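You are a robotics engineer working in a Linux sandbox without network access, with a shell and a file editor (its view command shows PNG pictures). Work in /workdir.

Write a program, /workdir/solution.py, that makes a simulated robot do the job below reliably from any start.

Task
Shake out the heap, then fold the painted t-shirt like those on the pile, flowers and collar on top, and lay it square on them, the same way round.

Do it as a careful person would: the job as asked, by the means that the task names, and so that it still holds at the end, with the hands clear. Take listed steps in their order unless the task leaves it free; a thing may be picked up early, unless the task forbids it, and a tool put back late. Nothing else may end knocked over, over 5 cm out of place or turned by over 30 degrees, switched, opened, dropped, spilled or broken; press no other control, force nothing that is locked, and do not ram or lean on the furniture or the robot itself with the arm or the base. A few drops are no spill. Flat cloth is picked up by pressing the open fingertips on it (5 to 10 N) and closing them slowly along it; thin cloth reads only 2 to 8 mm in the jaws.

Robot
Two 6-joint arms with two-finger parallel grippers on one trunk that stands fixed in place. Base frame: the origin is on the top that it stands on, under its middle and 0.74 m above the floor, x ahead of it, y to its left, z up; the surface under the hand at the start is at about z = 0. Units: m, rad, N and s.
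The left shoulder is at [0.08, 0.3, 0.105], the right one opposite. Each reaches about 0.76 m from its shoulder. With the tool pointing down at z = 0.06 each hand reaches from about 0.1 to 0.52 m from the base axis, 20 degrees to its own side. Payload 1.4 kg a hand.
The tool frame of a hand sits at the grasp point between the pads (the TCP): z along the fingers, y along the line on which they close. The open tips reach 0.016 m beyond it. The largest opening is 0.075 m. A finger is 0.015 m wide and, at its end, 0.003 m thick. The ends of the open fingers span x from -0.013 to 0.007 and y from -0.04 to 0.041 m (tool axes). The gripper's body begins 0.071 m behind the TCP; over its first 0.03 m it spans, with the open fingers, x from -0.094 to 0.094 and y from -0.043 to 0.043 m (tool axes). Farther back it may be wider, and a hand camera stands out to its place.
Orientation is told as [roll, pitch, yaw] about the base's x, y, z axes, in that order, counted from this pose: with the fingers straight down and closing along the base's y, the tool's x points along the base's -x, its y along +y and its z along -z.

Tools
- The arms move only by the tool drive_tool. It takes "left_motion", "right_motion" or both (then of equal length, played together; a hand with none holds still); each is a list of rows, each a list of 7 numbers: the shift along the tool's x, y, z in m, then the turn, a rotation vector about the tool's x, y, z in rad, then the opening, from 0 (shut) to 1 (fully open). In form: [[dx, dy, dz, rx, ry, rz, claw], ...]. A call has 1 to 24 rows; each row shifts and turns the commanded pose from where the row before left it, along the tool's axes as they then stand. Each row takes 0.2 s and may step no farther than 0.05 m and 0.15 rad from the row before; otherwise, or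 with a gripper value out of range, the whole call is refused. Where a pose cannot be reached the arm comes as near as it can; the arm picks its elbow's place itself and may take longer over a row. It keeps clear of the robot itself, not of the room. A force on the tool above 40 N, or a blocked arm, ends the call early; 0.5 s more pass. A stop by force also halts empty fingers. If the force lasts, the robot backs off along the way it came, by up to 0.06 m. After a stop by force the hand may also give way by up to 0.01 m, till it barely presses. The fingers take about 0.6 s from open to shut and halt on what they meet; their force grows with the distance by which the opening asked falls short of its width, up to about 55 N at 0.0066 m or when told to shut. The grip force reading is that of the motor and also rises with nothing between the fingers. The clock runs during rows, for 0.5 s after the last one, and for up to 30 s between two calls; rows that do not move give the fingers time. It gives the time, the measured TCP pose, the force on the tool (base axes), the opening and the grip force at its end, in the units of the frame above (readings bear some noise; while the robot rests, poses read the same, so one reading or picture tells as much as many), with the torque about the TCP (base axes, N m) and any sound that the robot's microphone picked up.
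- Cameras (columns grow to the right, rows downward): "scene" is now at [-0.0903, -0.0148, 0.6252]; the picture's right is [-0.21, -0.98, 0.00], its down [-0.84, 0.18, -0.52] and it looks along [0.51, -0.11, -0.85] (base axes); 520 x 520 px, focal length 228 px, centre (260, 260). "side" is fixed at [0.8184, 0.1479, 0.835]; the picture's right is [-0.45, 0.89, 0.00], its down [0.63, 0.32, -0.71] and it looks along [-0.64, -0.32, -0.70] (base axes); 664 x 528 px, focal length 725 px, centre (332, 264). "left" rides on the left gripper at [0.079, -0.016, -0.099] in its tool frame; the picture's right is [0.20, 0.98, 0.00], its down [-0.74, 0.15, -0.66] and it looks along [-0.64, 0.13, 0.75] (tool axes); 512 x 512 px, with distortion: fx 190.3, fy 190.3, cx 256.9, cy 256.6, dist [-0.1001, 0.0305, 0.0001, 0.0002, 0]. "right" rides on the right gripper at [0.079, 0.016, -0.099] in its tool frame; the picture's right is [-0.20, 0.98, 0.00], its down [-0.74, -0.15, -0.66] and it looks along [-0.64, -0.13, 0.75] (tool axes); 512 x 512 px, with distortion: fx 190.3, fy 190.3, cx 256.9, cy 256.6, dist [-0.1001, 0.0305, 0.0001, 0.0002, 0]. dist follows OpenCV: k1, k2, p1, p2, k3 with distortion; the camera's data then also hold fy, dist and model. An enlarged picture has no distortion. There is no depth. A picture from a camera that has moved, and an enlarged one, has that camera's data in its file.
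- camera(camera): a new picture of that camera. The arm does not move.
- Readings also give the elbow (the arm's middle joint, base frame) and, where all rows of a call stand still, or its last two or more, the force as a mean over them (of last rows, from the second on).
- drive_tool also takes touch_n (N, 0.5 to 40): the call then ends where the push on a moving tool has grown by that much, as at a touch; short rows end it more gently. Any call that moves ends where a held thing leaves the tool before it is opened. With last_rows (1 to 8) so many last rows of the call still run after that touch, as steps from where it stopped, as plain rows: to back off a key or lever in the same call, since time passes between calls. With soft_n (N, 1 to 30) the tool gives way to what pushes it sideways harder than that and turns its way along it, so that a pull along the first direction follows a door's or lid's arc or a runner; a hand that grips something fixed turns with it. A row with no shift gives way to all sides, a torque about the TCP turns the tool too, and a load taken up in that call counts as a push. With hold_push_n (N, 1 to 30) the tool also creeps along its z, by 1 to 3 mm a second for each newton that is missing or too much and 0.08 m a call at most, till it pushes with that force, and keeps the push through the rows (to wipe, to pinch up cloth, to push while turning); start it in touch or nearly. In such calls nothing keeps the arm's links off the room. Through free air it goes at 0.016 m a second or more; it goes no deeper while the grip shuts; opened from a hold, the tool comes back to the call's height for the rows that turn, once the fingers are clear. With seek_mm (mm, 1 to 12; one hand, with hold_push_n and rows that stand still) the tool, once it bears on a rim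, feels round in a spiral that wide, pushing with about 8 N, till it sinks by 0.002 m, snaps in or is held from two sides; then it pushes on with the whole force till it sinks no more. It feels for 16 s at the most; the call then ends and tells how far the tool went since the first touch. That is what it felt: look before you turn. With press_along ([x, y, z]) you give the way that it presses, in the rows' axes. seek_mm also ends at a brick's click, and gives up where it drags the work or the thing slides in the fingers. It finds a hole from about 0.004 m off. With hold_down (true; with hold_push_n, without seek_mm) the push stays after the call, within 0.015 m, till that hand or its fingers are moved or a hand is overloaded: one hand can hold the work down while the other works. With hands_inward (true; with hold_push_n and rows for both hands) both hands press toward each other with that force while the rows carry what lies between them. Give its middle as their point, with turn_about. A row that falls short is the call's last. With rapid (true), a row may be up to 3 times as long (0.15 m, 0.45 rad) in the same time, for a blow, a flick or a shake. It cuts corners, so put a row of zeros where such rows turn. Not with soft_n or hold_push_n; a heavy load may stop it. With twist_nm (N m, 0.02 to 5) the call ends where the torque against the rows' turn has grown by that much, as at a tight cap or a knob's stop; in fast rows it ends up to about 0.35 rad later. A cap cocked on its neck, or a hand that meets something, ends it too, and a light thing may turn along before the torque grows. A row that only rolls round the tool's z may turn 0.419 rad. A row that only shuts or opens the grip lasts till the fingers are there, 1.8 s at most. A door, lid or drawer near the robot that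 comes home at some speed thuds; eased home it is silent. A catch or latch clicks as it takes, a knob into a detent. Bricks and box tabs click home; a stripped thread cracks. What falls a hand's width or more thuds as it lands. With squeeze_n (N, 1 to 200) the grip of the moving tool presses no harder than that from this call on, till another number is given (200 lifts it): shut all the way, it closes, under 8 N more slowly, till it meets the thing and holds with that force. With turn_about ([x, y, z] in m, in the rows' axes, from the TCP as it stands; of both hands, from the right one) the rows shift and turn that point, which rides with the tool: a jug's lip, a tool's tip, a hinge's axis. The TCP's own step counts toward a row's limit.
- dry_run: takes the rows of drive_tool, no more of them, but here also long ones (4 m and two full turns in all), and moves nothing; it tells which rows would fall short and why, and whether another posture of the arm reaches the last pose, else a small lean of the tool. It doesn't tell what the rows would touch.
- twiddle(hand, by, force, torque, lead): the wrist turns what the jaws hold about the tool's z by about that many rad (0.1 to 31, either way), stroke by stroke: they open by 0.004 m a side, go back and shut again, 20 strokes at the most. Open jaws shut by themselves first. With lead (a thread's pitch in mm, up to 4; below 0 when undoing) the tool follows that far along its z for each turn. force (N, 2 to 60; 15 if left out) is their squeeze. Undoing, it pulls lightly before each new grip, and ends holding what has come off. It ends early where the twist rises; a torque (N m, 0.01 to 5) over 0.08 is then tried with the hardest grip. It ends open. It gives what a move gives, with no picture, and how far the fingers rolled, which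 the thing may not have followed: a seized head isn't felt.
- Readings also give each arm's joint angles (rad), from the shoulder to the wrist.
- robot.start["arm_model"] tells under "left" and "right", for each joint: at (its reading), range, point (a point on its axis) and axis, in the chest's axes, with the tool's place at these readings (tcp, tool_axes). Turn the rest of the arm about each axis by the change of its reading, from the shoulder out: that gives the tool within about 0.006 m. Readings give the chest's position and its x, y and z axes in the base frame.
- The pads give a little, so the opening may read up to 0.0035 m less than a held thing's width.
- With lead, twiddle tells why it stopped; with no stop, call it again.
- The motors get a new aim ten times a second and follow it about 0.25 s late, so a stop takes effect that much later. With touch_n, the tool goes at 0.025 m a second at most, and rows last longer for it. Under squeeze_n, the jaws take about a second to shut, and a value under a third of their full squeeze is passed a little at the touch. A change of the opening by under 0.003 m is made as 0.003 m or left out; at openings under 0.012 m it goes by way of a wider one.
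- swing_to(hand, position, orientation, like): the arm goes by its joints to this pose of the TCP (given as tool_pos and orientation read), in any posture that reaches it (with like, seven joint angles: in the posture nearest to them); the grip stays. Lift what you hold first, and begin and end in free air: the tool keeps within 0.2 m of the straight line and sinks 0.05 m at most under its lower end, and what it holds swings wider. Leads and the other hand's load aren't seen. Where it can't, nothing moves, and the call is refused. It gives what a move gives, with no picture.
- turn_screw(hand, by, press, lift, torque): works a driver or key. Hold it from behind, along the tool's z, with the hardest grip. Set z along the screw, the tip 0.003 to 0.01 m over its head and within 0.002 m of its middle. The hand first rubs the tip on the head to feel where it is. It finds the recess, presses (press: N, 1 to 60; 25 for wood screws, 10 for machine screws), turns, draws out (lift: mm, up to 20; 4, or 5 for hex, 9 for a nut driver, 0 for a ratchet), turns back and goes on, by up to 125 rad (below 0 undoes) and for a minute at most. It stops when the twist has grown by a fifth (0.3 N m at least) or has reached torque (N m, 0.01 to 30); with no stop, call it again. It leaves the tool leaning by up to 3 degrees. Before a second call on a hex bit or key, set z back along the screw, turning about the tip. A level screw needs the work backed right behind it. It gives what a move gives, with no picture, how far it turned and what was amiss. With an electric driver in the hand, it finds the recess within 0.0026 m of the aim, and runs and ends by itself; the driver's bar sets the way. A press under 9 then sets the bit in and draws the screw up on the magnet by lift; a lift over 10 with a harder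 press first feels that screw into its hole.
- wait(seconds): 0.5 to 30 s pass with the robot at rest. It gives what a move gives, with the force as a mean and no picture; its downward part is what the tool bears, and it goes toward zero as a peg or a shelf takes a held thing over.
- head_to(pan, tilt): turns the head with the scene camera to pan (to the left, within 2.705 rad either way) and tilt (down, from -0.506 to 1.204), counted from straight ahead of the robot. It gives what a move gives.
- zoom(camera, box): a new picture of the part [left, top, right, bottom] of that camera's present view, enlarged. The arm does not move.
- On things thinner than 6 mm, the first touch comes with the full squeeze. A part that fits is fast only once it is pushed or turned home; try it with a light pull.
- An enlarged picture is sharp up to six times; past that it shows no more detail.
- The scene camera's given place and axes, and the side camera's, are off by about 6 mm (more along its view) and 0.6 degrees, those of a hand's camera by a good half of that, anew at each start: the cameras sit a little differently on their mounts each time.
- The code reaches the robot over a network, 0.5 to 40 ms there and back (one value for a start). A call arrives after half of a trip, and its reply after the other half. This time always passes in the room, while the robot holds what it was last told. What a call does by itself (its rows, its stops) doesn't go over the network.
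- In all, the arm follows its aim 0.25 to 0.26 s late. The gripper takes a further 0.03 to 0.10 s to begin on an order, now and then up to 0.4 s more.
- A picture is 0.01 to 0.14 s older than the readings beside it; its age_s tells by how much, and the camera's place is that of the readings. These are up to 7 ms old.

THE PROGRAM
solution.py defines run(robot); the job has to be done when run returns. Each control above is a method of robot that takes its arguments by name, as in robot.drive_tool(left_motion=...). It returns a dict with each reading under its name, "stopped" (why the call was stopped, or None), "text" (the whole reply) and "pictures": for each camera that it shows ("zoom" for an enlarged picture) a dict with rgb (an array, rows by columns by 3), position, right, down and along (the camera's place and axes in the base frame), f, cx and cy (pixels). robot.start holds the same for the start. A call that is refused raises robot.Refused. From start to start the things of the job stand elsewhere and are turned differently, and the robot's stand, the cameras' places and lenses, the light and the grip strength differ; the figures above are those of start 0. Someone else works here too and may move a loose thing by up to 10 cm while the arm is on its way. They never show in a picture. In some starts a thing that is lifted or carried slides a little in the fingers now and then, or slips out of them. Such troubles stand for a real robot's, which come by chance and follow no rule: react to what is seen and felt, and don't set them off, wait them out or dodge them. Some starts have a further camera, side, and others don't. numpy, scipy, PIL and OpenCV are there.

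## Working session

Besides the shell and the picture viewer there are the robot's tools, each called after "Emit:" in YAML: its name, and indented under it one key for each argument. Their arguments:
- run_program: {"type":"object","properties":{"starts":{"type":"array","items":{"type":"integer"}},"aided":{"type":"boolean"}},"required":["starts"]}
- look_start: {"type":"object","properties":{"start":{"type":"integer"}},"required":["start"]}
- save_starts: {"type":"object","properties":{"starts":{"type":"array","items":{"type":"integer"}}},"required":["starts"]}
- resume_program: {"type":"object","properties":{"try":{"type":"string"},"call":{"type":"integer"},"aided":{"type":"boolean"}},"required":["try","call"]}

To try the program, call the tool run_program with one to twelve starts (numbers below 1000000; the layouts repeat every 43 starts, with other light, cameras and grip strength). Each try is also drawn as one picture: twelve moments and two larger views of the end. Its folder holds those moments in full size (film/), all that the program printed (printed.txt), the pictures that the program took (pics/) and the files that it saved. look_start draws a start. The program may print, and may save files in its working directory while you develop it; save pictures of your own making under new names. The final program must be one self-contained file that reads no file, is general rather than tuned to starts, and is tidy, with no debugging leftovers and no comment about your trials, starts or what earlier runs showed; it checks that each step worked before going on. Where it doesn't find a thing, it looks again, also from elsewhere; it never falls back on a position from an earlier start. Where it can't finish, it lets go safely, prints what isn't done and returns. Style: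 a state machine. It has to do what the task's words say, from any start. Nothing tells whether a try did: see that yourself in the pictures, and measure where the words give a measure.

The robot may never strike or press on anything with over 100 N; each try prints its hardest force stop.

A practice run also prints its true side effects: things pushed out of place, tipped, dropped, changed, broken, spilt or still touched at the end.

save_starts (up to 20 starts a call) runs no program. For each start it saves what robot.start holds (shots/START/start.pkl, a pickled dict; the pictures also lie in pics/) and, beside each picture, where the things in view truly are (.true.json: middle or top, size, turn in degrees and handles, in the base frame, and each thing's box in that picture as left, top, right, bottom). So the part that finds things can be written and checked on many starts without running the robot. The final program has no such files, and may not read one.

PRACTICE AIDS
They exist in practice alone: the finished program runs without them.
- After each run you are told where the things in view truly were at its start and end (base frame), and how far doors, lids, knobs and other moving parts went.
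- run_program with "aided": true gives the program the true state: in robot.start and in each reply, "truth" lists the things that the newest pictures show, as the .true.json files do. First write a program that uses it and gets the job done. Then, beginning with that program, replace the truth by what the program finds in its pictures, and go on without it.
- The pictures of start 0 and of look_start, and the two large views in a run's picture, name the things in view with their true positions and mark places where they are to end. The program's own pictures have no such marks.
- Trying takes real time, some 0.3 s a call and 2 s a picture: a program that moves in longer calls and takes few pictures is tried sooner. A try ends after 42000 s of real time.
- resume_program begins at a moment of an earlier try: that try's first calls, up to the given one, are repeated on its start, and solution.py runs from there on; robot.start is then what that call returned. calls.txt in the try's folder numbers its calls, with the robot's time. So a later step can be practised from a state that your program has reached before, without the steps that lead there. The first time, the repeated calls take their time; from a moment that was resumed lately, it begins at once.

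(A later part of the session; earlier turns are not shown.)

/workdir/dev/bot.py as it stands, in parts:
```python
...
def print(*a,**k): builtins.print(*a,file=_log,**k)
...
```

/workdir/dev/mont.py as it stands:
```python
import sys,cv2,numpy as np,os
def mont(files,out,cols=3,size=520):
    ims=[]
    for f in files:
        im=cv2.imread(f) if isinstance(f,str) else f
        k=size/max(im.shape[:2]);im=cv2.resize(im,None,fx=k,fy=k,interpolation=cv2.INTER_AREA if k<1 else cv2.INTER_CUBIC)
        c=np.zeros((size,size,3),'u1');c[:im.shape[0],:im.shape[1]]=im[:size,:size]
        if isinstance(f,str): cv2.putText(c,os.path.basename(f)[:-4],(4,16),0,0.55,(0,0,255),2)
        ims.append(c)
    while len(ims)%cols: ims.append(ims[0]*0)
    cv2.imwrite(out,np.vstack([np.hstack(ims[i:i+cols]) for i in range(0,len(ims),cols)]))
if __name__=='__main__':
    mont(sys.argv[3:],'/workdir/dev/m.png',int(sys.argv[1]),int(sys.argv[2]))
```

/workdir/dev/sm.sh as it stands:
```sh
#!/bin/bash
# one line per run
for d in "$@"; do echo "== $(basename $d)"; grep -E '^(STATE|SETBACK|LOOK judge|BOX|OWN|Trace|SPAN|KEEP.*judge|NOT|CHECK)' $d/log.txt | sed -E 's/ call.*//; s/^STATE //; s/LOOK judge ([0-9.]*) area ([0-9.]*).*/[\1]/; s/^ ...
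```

```bash
cd /workdir/dev && ./sm.sh ../runs/091_start*; for d in ../runs/091_start*; do grep '^STATE' $d/log.txt | tail -1; done
```

```text
== 091_start1
survey [] k1@85 take_corner shake_out lay_across sp0.426 [13.3] k3@108 take_corner shake_out lay_across sp0.5 [1.8] k5@131 spread sp0.394 [2.0] k6@143 spread sp0.399 [2.3] k7@156 fold_side [5.6] k8@165 BOX [ 0.248 -0.032] 15.0 [0.191 0.424 0.946 0.003] fold_half [] k10@175 BOX [ 0.286 -0.192] -149.0 [0.183 0.182 0.952 0.014] 
== 091_start13
survey [] k1@79 take_corner shake_out lay_across sp0.445 [4.3] k3@102 spread rehang take_corner shake_out lay_across sp0.487 [5.0] k5@125 spread rehang lay_across sp0.5 [2.8] k6@139 spread sp0.347 [10.1] k7@152 take_corner shake_out lay_across sp0.474 [5.3] k9@174 
== 091_start16
survey [] k1@85 take_corner shake_out lay_across sp0.438 [3.5] k3@108 spread rehang take_corner shake_out lay_across sp0.475 [5.9] k5@130 spread rehang lay_across sp0.5 [3.6] k6@144 spread sp0.42 [1.2] k7@158 fold_side [5.8] k8@167 BOX [0.27 0.  ] 17.0 [0.178 0.421 0.96  0.001] fold_half [] k10@177 BOX [ 0.317 -0.166] -161.0 [0.18  0.218 0.862 0.005] stack inspect OWN corners [[-79, -112, 58], [69, -121, 66], [125, 55, 48], [-60, 95, 62]] neck [39, 78, 43] hem,cuffs [[-10, 53, 52], [44, 42, 49], [45, -7, 65], [-17, 20, 51]] top 0.098 est [-4, -3, 0] CHECK flanks [[-75.0, 132.0], [-88.0, 110.0]] off [ 31. -17. -12.   5.] bulge [10. 12. 10.  5.] [1.5 0.8 0.8 0.3 0.9 0.5] REDO tug inspect OWN corners [[-84, -111, 55], [84, -104, 58], [112, 59, 56], [-87, 88, 54]] neck [15, 81, 43] hem,cuffs [[-8, 55, 52], [43, 43, 49], [34, -8, 61], [-20, 19, 50]] top 0.102 est [-4, -3, 0] CHECK flanks [[-97.0, 128.0], [-100.0, 103.0]] off [ 26. -20.   8.   0.] bulge [18. 17.  3.  5.] [1.3 1.5 1.1 0.2 1.  0.6] REDO tug inspect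 OWN corners [[-85, -111, 54], [72, -107, 58], [104, 60, 58], [-104, 86, 55]] neck [-2, 85, 43] hem,cuffs [[-8, 55, 52], [43, 43, 50], [29, -8, 53], [-22, 18, 50]] top 0.107 est [-4, -3, 0] CHECK flanks [[-107.0, 120.0], [-105.0, 95.0]] off [ 26. -20.  13.  -5.] bulge [27. 15.  7.  5.] [1.3 1.8 1.7 0.1 1.1 0.7] REDO take_off shake_out lay_across sp0.486 [4.3] k19@261 
== 091_start17
survey [] k1@82 take_corner shake_out lay_across sp0.427 [4.8] k3@104 spread rehang take_corner shake_out lay_across sp0.445 [13.7] k5@126 take_corner shake_out lay_across sp0.5 [12.8] k7@148 take_corner shake_out lay_across sp0.5 [7.7] k9@171 
== 091_start20
survey [] k1@77 take_corner shake_out lay_across sp0.4 [11.1] k3@99 take_corner shake_out lay_across sp0.488 [11.9] k5@121 take_corner shake_out lay_across sp0.495 [5.5] k7@144 spread SETBACK the hands have no room for the next move recover [5.5] k8@145 spread SETBACK the hands have no room for the next move recover [5.5] k9@146 spread SETBACK the hands have no room for the next move recover [5.5] k10@147 rehang take_corner shake_out lay_across sp0.5 [14.2] k12@170 
== 091_start22
survey [] k1@73 take_corner shake_out lay_across sp0.461 [3.0] k3@96 spread rehang take_corner shake_out lay_across sp0.46 [3.3] k5@119 spread rehang lay_across sp0.472 [4.7] k6@132 spread sp0.399 [2.0] k7@145 
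== 091_start24
survey [] k1@73 take_corner shake_out lay_across sp0.452 [4.3] k3@96 spread sp0.384 [9.9] k4@109 take_corner shake_out lay_across sp0.424 [10.2] k6@132 take_corner SETBACK the arms have no clear way recover [10.2] k7@133 take_corner shake_out lay_across sp0.476 [4.4] k9@155 
== 091_start5
survey [] k1@73 take_corner shake_out lay_across sp0.445 [4.6] k3@96 spread rehang take_corner shake_out lay_across sp0.5 [2.0] k5@118 spread sp0.389 [7.1] k6@129 spread sp0.42 [2.1] k7@142 spread sp0.41 [3.3] k8@156 
== 091_start6
survey [] k1@81 take_corner shake_out lay_across sp0.426 [8.7] k3@104 take_corner shake_out lay_across sp0.5 [8.5] k5@127 take_corner shake_out lay_across SETBACK the arms have no clear way recover [8.3] k7@145 
== 091_start7
survey [] k1@89 take_corner shake_out lay_across sp0.479 [1.8] k3@111 spread rehang lay_across sp0.5 [4.6] k4@125 spread sp0.388 [6.0] k5@138 spread rehang take_corner shake_out lay_across sp0.5 [1.7] k7@160 spread sp0.4 [1.6] k8@173 
== 091_start8
survey [] k1@73 take_corner shake_out SETBACK a hand holds no cloth recover [] k3@89 take_corner shake_out lay_across sp0.393 [] k5@111 take_corner SETBACK a hand holds no cloth recover [] k6@118 take_corner shake_out lay_across sp0.447 [14.2] k8@140 take_corner shake_out lay_across sp0.426 [5.8] k10@162 
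== 091_start9
survey [] k1@73 take_corner shake_out lay_across sp0.409 [4.8] k3@95 spread rehang take_corner shake_out lay_across sp0.5 [3.3] k5@117 spread sp0.4 [1.9] k6@130 fold_side [5.7] k7@139 BOX [ 0.258 -0.032] 27.0 [0.182 0.423 0.947 0.001] fold_half [] k9@149 BOX [ 0.345 -0.183] -150.0 [0.182 0.212 0.895 0.005] stack SETBACK the arms have no clear way recover [] k11@151 BOX [ 0.345 -0.183] -150.0 [0.182 0.212 0.894 0.005] stack inspect OWN corners [[81, -94, 53], [87, 90, 65], [-108, 75, 50], [-83, -107, 54]] neck [-15, 93, 50] hem,cuffs [[-35, 82, 53], [56, 79, 48], [28, 19, 62], [-20, 16, 46]] top 0.092 est [2, 6, 0] CHECK flanks [[-107.0, 98.0], [-91.0, 88.0]] off [  4. -18.  14.  -8.] bulge [5. 8. 3. 3.] [0.9 1.2 0.5 0.2 0.9 0.1] REDO take_off shake_out lay_across sp0.3 [9.8] k16@193 
STATE judge call 173 t 293.8 wall 4800
STATE judge call 172 t 281.2 wall 5158
STATE judge call 259 t 387.2 wall 6185
STATE judge call 169 t 246.7 wall 4957
STATE judge call 168 t 294.6 wall 5161
STATE judge call 143 t 231.8 wall 4940
STATE judge call 153 t 241.4 wall 4956
STATE judge call 154 t 288.6 wall 4644
STATE judge call 143 t 218.1 wall 4227
STATE judge call 171 t 272.0 wall 4474
STATE judge call 160 t 236.9 wall 4910
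STATE judge call 191 t 345.8 wall 5772
```

```bash
cd /workdir/dev && cat > t61.py <<'EOF'
import sys,re,glob,collections,numpy as np
T=collections.defaultdict(list)
for f in sorted(glob.glob(f'../runs/{sys.argv[1]}_start*/log.txt')):
    last=None;cw=0;tot=0
    for l in open(f):
        m=re.match(r'\s+\[(\d+) (\w+) wall (\d+) dt',l)
        if m: cw+=int(m[3]);tot+=int(m[3])
        m=re.match(r'STATE (\w+) call (\d+) t ([\d.]+) wall (\d+)',l)
        if m:
            c=(m[1],int(m[2]),float(m[3]),int(m[4]))
            if last: T[last[0]].append((c[1]-last[1],c[2]-last[2],c[3]-last[3],cw))
            last=c;cw=0
    print(f,last,tot)
for k,v in T.items():
    v=np.array(v);v=v[v[:,0]>0]
    if len(v): print(k,len(v),v.mean(0).round(1),'total wall',v[:,2].sum()//12)
EOF
python3 t61.py 091; python3 t61.py 089 | tail -12; sed -n '/STATE take_corner/,/STATE spread/p' ../runs/091_start22/log.txt | cut -c1-200 | head -70
```

```text
../runs/091_start1/log.txt ('judge', 173, 293.8, 4800) 4718
../runs/091_start13/log.txt ('judge', 172, 281.2, 5158) 5094
../runs/091_start16/log.txt ('judge', 259, 387.2, 6185) 6069
../runs/091_start17/log.txt ('judge', 169, 246.7, 4957) 4902
../runs/091_start20/log.txt ('judge', 168, 294.6, 5161) 4998
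../runs/091_start22/log.txt ('judge', 143, 231.8, 4940) 4864
../runs/091_start24/log.txt ('judge', 153, 241.4, 4956) 4877
../runs/091_start5/log.txt ('judge', 154, 288.6, 4644) 4529
../runs/091_start6/log.txt ('judge', 143, 218.1, 4227) 4166
../runs/091_start7/log.txt ('judge', 171, 272.0, 4474) 4366
../runs/091_start8/log.txt ('judge', 160, 236.9, 4910) 4852
../runs/091_start9/log.txt ('judge', 191, 345.8, 5772) 5650
survey 12 [ 71.6  73.2 122.6  83.2] total wall 122.0
judge 63 [ 1.8  1.7 10.5  8.2] total wall 55.0
take_corner 34 [  4.   10.9 234.8 234.6] total wall 665.0
shake_out 35 [  8.   15.6 526.9 525.1] total wall 1536.0
lay_across 38 [  8.2  14.8 490.3 489.2] total wall 1552.0
spread 12 [ 10.9  39.9 604.7 583.4] total wall 604.0
fold_side 3 [  7.   17.7 359.7 356. ] total wall 89.0
fold_half 3 [  7.   23.3 499.  492.7] total wall 124.0
rehang 4 [  4.    8.9 198.2 198.2] total wall 66.0
stack 2 [  8.5  32.4 625.5 622. ] total wall 104.0
inspect 4 [13.   9.  16.  10.8] total wall 5.0
tug 2 [  6.   11.3 129.  127. ] total wall 21.0
take_off 2 [  4.    7.9 111.  110.5] total wall 18.0
recover 3 [  1.7   3.8 117.  117.3] total wall 29.0
judge 117 [2.1 2.  4.6 3.6] total wall 45.0
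take_corner 48 [  4.    9.2 113.9 113.8] total wall 455.0
shake_out 51 [  7.7  16.2 265.5 264.6] total wall 1128.0
lay_across 53 [  8.   14.3 239.5 238.4] total wall 1058.0
spread 25 [ 10.6  36.8 299.6 282.3] total wall 624.0
fold_side 9 [  7.   18.8 190.2 186.9] total wall 142.0
fold_half 9 [  7.7  24.5 261.6 257.8] total wall 196.0
stack 4 [  8.8  30.6 407.8 403.2] total wall 135.0
inspect 4 [13.   9.  13.5  8.2] total wall 4.0
take_off 4 [ 4.   8.3 61.5 61.5] total wall 20.0
rehang 12 [ 3.7  8.  63.1 62.7] total wall 63.0
recover 10 [ 1.4  4.  37.2 37. ] total wall 31.0
STATE take_corner call 73 t 76.6 wall 121
SITE ['left'] [0.3 0. ] -110.0 0.0 cpu 0.03
SITE ['right'] [0.345 0.045] 130.0 0.03 cpu 0.05
PINCH {'left': (array([0.128, 0.018]), array([ 0.03,  0.21, -1.7 ]))}
  [74 drive_tool wall 24 dt 3.8 t 80.4] L [0.1341, 0.0269, 0.0712] F[0.7, -0.5, 0.5] w 0.0398
  [lag [-0. -1. -2.] tip [0.128 0.019 0.057] 0
  [75 drive_tool wall 93 dt 1.8 t 82.2] L [0.1351, 0.0253, 0.0222] F[1.0, 1.3, 14.8] w 0.0398
  [lag [  3.  10. -24.] tip [0.129 0.017 0.008] 0
  [76 drive_tool wall 131 dt 2.3 t 84.5] L [0.1313, 0.03, 0.0217] F[1.7, 2.3, 15.3] w 0.0071
  [lag [  8.   6. -25.] tip [0.125 0.022 0.007] 0
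  [77 drive_tool wall 63 dt 1.3 t 85.8] L [0.1328, 0.0256, 0.0378] F[1.4, -2.7, -0.7] w 0.0069
  [lag [ 1. -0.  2.] tip [0.126 0.017 0.023] 0
STATE shake_out call 77 t 85.8 wall 433
  [78 drive_tool wall 101 dt 2.8 t 88.6] L [0.2684, -0.055, 0.5176] F[-1.0, 2.7, -6.4] w 0.0041
  [lag [ 1. -3.  8.] tip [ 0.271 -0.072  0.522] 0
  [79 drive_tool wall 78 dt 2.3 t 90.9] L [0.2706, -0.0578, 0.518] F[-0.6, 1.0, -5.0] w 0.0041
  [lag [-1. -1.  7.] tip [ 0.274 -0.074  0.523] 0
  [80 drive_tool wall 78 dt 2.4 t 93.3] L [0.4134, 0.348, 0.212] F[-2.3, -0.5, -0.3] w 0.0039
  [lag [2. 1. 0.] tip [0.424 0.346 0.2  ] 0
TRUTH [[0.385, 0.214, 0.044], [0.302, 0.172, 0.002], [0.396, 0.117, 0.009], [0.418, 0.346, 0.18]] [0.477, 0.264, 0.04] 0.28 0.225
LOOK shake_out  area 0.07 pile [0.583 0.157] 160
KEEP k002_shake_out 81
PINCH {'right': (array([0.418, 0.136]), array([ 0.5 , -0.17, -0.3 ]))}
  [82 drive_tool wall 80 dt 2.0 t 95.3] R [0.4109, 0.1358, 0.0717] F[4.7, 6.5, 2.0] w 0.0403
  [lag [ 2. -2. -2.] tip [0.416 0.138 0.057] 0
  [83 drive_tool wall 70 dt 1.8 t 97.1] R [0.4129, 0.133, 0.0192] F[1.4, 0.7, 9.9] w 0.0405
  [lag [-13. -21. -44.] tip [0.418 0.135 0.005] 0
  [84 drive_tool wall 101 dt 2.3 t 99.4] R [0.409, 0.1361, 0.0187] F[-3.0, -1.3, 8.4] w 0.0027
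  [lag [-11. -26. -47.] tip [0.414 0.138 0.004] 0
  [85 drive_tool wall 61 dt 1.4 t 100.8] R [0.411, 0.1326, 0.0367] F[-3.1, -2.9, -1.5] w 0.0027
  [lag [ 5. -0.  3.] tip [0.416 0.135 0.022] 0
STATE lay_across call 85 t 100.8 wall 1005
SITE ['left', 'right'] [0.315 0.   ] 30.0 0.01 cpu 0.03
  [86 drive_tool wall 133 dt 2.7 t 103.5] L [0.2382, 0.1326, 0.1543] F[-0.1, 0.9, 1.0] w 0.0036 R [0.3868, -0.133, 0.1486] F[-2.8, -0.4, -2.8] w 0.0025
  [lag [-3.  0.  1.] [1. 1. 6.] tip [0.243 0.13  0.139] [ 0.389 -0.131  0.134] 0
  [87 drive_tool wall 29 dt 0.7 t 104.2] L [0.2371, 0.1319, 0.1543] F[0.0, 0.0, 0.3] w 0.0036 R [0.3865, -0.1336, 0.1501] F[-1.4, -0.5, -0.7] w 0.0025
  [lag [-1.  1.  1.] [2. 1. 5.] tip [0.241 0.129 0.139] [ 0.388 -0.131  0.135] 0
  [88 drive_tool wall 32 dt 0.8 t 105.0] L [0.223, 0.1565, 0.1536] F[1.5, -2.4, 1.8] w 0.0036 R [0.4009, -0.1585, 0.1535] F[-3.3, -0.1, -2.7] w 0.0025
  [lag [-2.  2.  1.] [2. 0. 1.] tip [0.227 0.154 0.139] [ 0.403 -0.156  0.139] 0
  [89 drive_tool wall 30 dt 0.7 t 105.7] L [0.2081, 0.1818, 0.1535] F[2.0, -1.5, 0.8] w 0.0036 R [0.4155, -0.1826, 0.153] F[-4.4, 0.3, -2.6] w 0.0025
  [lag [-3.  3.  1.] [ 3. -1.  2.] tip [0.213 0.179 0.139] [ 0.417 -0.181  0.138] 0
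  [90 drive_tool wall 39 dt 0.9 t 106.6] L [0.1961, 0.1993, 0.1534] F[1.9, -2.6, 1.4] w 0.0036 R [0.4245, -0.1999, 0.1547] F[-7.4, 3.3, -2.5] w 0.0025
  [lag [-6. 12.  1.] [ 10. -10.  -0.] tip [0.201 0.196 0.139] [ 0.425 -0.197  0.14 ] 0
SPAN 0.461 [[0.1, -0.3, 1.3], [0.3, -0.4, -0.9]] w [0.0036, 0.0025]
SITE ['left', 'right'] [ 0.3   -0.225] 64.0 0.11 cpu 0.08
  [91 drive_tool wall 121 dt 2.9 t 109.5] L [0.2364, 0.1877, 0.3649] F[1.8, -0.1, 0.0] w 0.0035 R [0.6345, -0.0191, 0.3622] F[4.5, 2.6, 2.9] w 0.0025
  [lag [-6.  3. -0.] [12. -9. -1.] tip [0.247 0.177 0.359] [ 0.643 -0.013  0.359] 0
  [92 drive_tool wall 86 dt 1.8 t 111.3] L [0.2373, 0.1875, 0.3653] F[0.0, -1.4, -3.2] w 0.0034 R [0.6344, -0.0206, 0.3597] F[-7.9, -1.3, -4.5] w 0.0024
  [lag [-7.  4. -1.] [13. -8.  2.] tip [0.248 0.177 0.359] [ 0.643 -0.014  0.357] 0
  [93 drive_tool wall 134 dt 3.2 t 114.5] L [0.1097, -0.1163, 0.0867] F[0.7, 1.0, -0.8] w 0.0034 R [0.503, -0.3109, 0.0564] F[-3.1, 0.7, 1.5] w 0.0024
  [lag [-9.  3. -3.] [ 7. -6.  0.] tip [ 0.102 -0.127  0.073] [ 0.501 -0.321  0.04 ] 0
  [94 drive_tool wall 40 dt 2.3 t 116.8] L [0.1061, -0.1009, 0.1406] F[-1.8, 5.4, -2.1] w 0.0305 R [0.5111, -0.3077, 0.1137] F[1.0, -0.4, 0.2] w 0.0302
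  [lag [ 2. -2.  5.] [-0.  0.  5.] tip [ 0.098 -0.111  0.127] [ 0.511 -0.318  0.097] 0
STATE judge call 94 t 116.8 wall 1650
  [95 drive_tool wall 3 dt 3.4 t 120.2] L [0.3897, 0.3678, 0.1125] F[0.1, -0.5, -1.4] w 0.0305 R [0.5786, -0.1888, 0.1698] F[4.9, 1.3, 2.2] w 0.0302
  [lag [-4.  1.  3.] [ 0. -1.  3.] tip [0.397 0.367 0.097] [ 0.589 -0.192  0.157] 0
TRUTH [[0.195, 0.068, 0.002], [0.5, -0.012, 0.007], [0.485, -0.337, 0.01], [0.096, -0.118, 0.001]] [0.306, -0.206, 0.002] 0.73 0.033
LOOK judge 3.0 area 0.11 pile [0.583 0.157] 160
KEEP k003_judge 96
STATE spread call 96 t 120.2 wall 1654
STATE take_corner call 96 t 120.2 wall 1654
SITE ['left'] [0.3 0. ] -110.0 0.0 cpu 0.04
SITE ['right'] [0.345 0.045] 130.0 0.03 cpu 0.05
PINCH {'left': (array([ 0.089, -0.138]), array([ 0.05,  0.42, -1.69]))}
  [97 drive_tool wall 5 dt 5.0 t 125.2] L [0.1002, -0.1298, 0.0702] F[-2.5, 5.5, -0.7] w 0.0395
  [lag [ 2. -1. -2.] tip [ 0.088 -0.137  0.057] 0
  [98 drive_tool wall 47 dt 1.8 t 127.0] L [0.1007, -0.1335, 0.0259] F[2.9, -2.2, 12.8] w 0.0393
  [lag [ 11.  10. -42.] tip [ 0.088 -0.141  0.013] 0
  [99 drive_tool wall 97 dt 2.3 t 129.3] L [0.1026, -0.1431, 0.026] F[0.6, -0.4, 10.6] w 0.0057
  [lag [ 11.  22. -45.] tip [ 0.09  -0.151  0.013] 0
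```

```bash
cd /workdir/dev && cat ju.py z.py; python3 z.py 6 330 $(for s in 1 13 16 17 20 22; do ls ../runs/091_start$s/k*_judge.jpg | sed -n 2,7p; done)
```

```text
"""ju.py size run...: the judged lies of runs in rows, with what followed"""
import sys,glob,re,cv2,numpy as np
S=int(sys.argv[1]);rows=[]
for r in sys.argv[2:]:
    d=f'/workdir/runs/{r}/';L=open(d+'log.txt').read();ims=[]
    for m in re.finditer(r'KEEP (k\d+_judge).*?\n(.*?)(?=STATE judge|\Z)',L,re.S):
        st=re.findall(r'STATE (\w+)',m[2])
        if not ims and not st: continue
        if any(x in st for x in('fold_half','stack')) : continue
        im=cv2.imread(d+m[1]+'.jpg');o=cv2.resize(im,(S,S*370//420),interpolation=cv2.INTER_AREA)
        cv2.putText(o,m[1][1:4],(3,12),0,0.4,(0,0,255),1);cv2.putText(o,' '.join(x[:4] for x in st),(3,o.shape[0]-5),0,0.4,(0,255,255),1);ims.append(o)
    rows.append(np.hstack(ims[1:10]))
W=max(r.shape[1] for r in rows);cv2.imwrite('/workdir/dev/m.png',np.vstack([np.pad(r,((0,0),(0,W-r.shape[1]),(0,0))) for r in rows]))
"""usage: z.py cols size files  (pkl -> close-up of the shirt, jpg as it is)"""
import sys,pickle,cv2,numpy as np
from mont import mont
ims=[]
for f in sys.argv[3:]:
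    if not f.endswith('.pkl'): ims.append(f);continue
    d=pickle.load(open(f,'rb'));im=d['pic']['rgb'][...,::-1]
    b=cv2.morphologyEx((im[...,0].astype(int)-im[...,2]>45).astype('u1'),cv2.MORPH_OPEN,np.ones((3,3)))
    n,l,st,c=cv2.connectedComponentsWithStats(b);x,y,w,h,_=st[1+st[1:,4].argmax()];r=max(w,h)//2+12;cx,cy=x+w//2,y+h//2
    im=im[max(cy-r,0):cy+r,max(cx-r,0):cx+r]
    im=np.ascontiguousarray(np.clip(im*1.35,0,255).astype('u1'));cv2.putText(im,f.split('/')[-2].replace('start','s')+' '+f.split('/')[-1][1:4],(3,12),0,r/500+0.1,(0,0,255),1)
    ims.append(im)
mont(ims,'m.png',int(sys.argv[1]),int(sys.argv[2]))
```

View /workdir/dev/m.png

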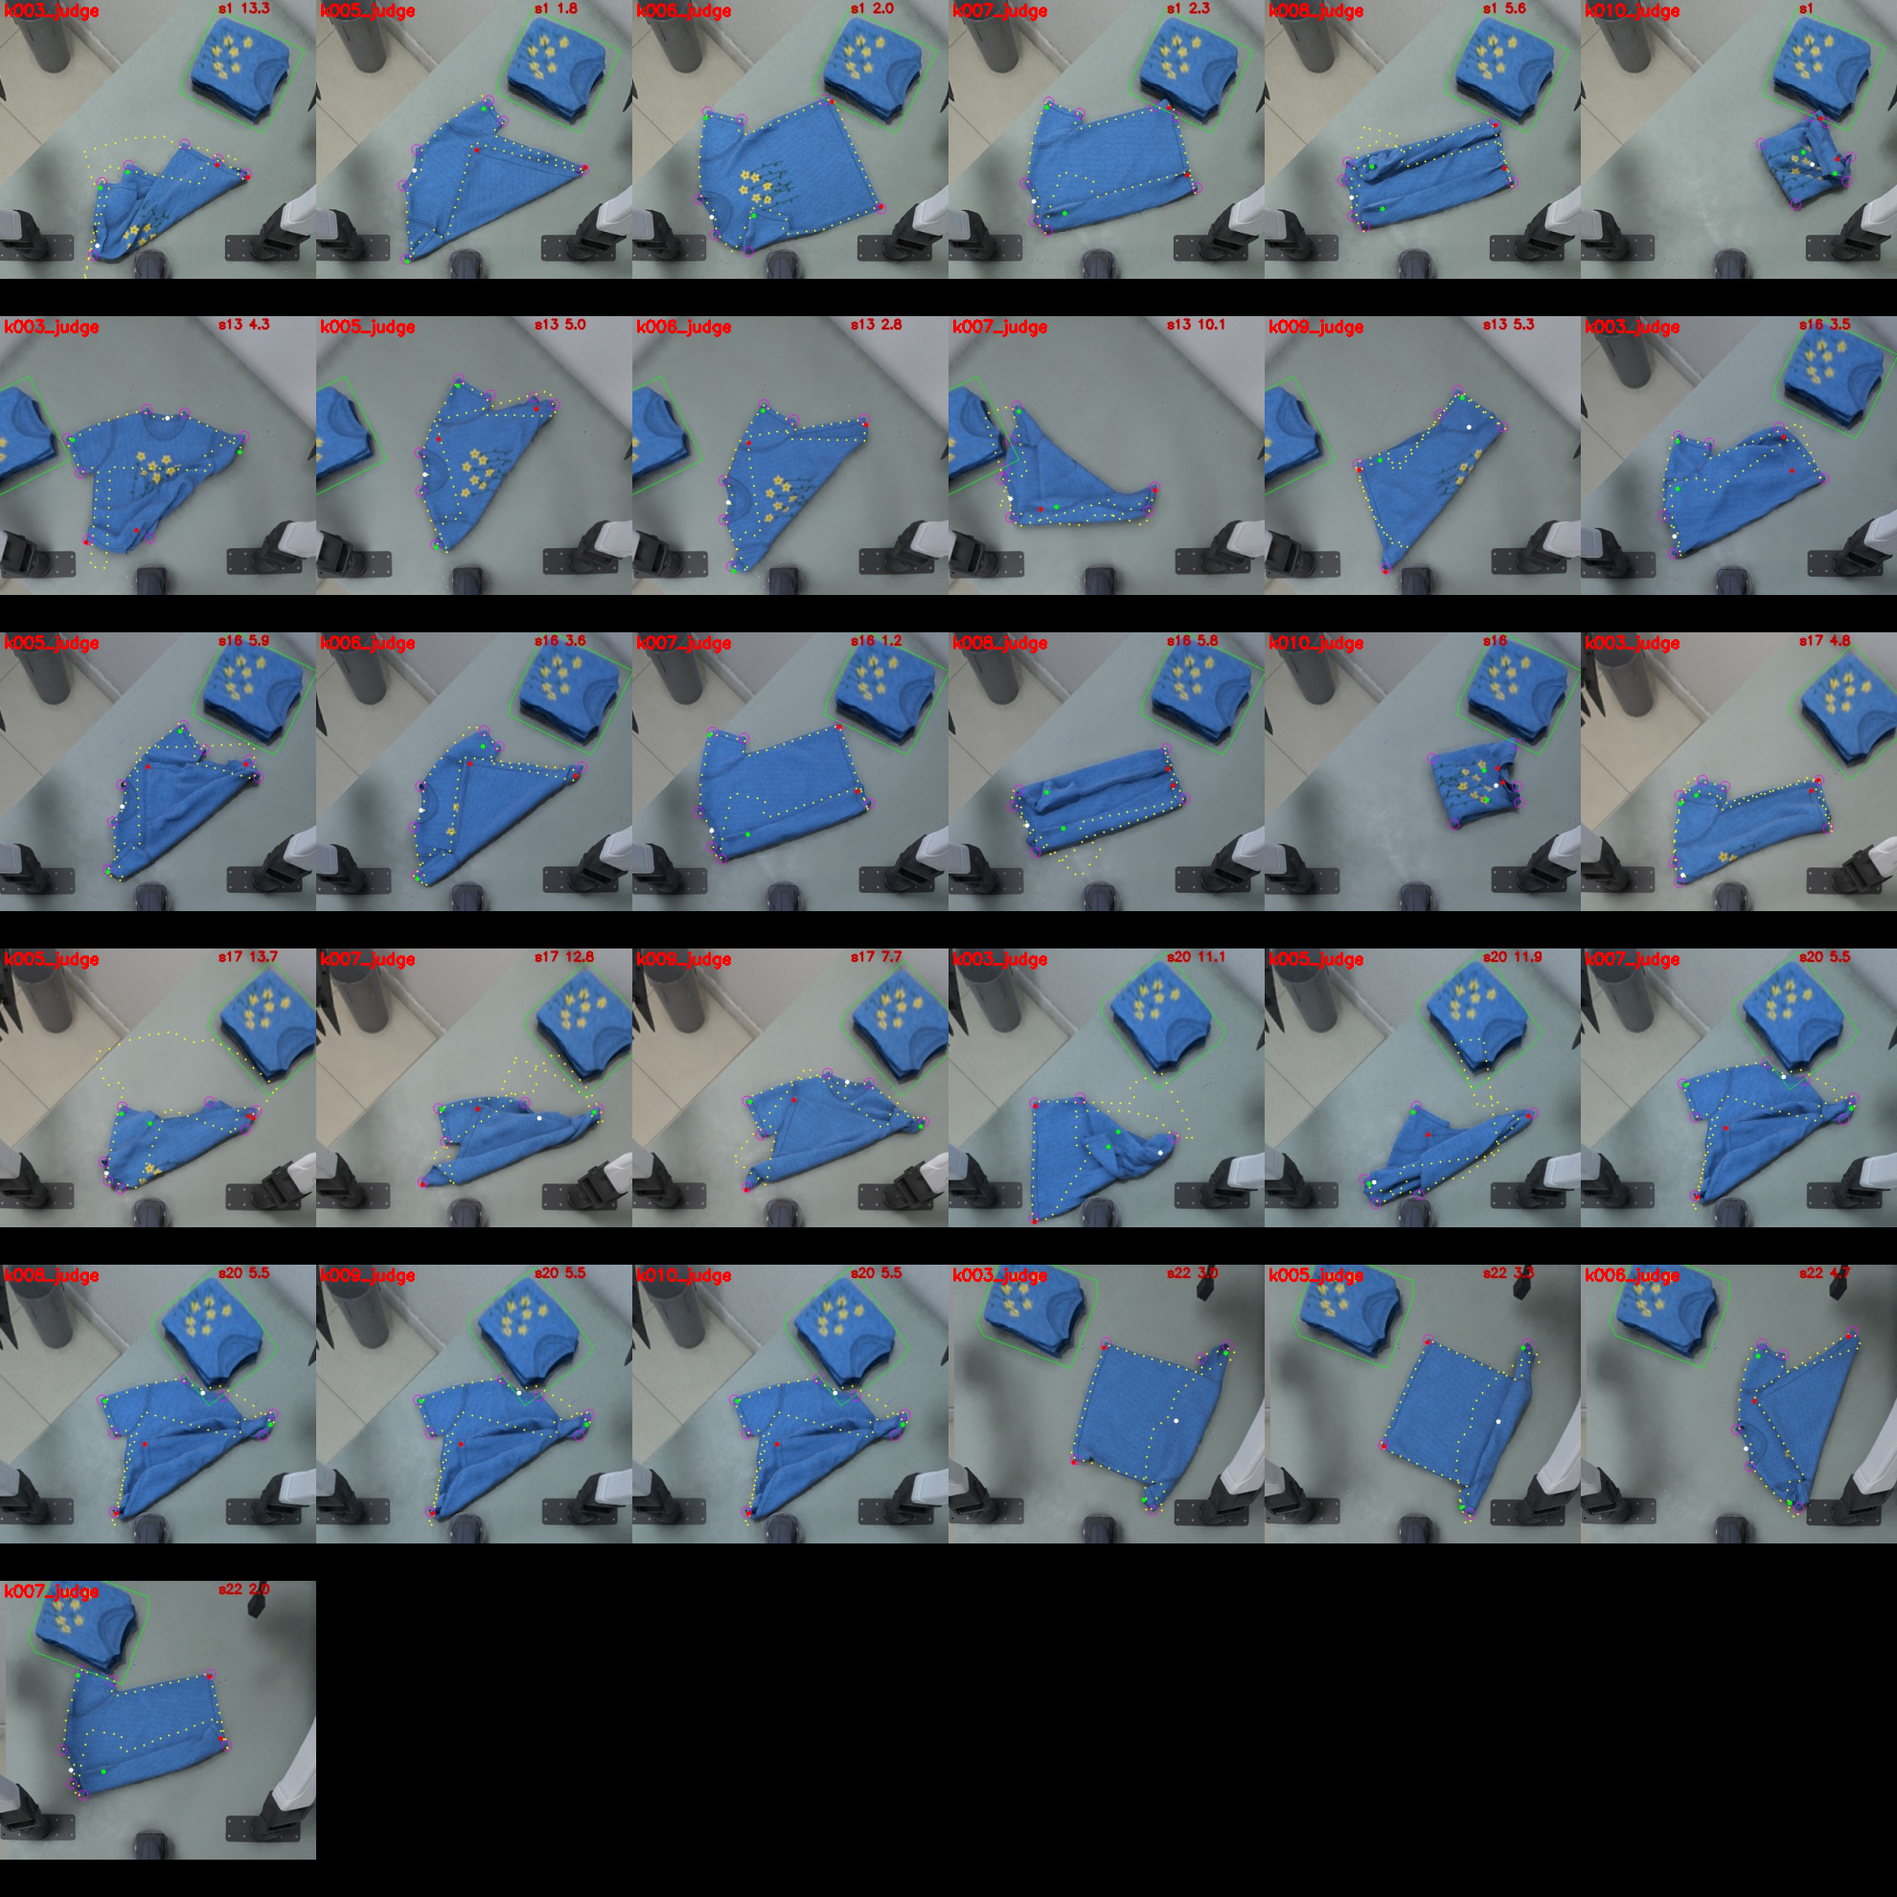

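```bash
cd /workdir/dev && ls ../runs/091_start{1,9,16}/k*{top,relief,inspect}.jpg; python3 z.py 4 480 ../runs/091_start1/k*top.jpg ../runs/091_start9/k{008,010}*top.jpg ../runs/091_start9/k*{inspect,relief}.jpg ../runs/091_start16/k*top.jpg $(ls ../runs/091_start16/k*{inspect,relief}.jpg | sort)
```

```text
../runs/091_start1/k009_top.jpg
../runs/091_start1/k011_top.jpg
../runs/091_start16/k009_top.jpg
../runs/091_start16/k011_top.jpg
../runs/091_start16/k012_inspect.jpg
../runs/091_start16/k013_relief.jpg
../runs/091_start16/k014_inspect.jpg
../runs/091_start16/k015_relief.jpg
../runs/091_start16/k016_inspect.jpg
../runs/091_start16/k017_relief.jpg
../runs/091_start9/k008_top.jpg
../runs/091_start9/k010_top.jpg
../runs/091_start9/k012_top.jpg
../runs/091_start9/k013_inspect.jpg
../runs/091_start9/k014_relief.jpgls: cannot access '../runs/091_start1/k*relief.jpg': No such file or directory
ls: cannot access '../runs/091_start1/k*inspect.jpg': No such file or directory
```

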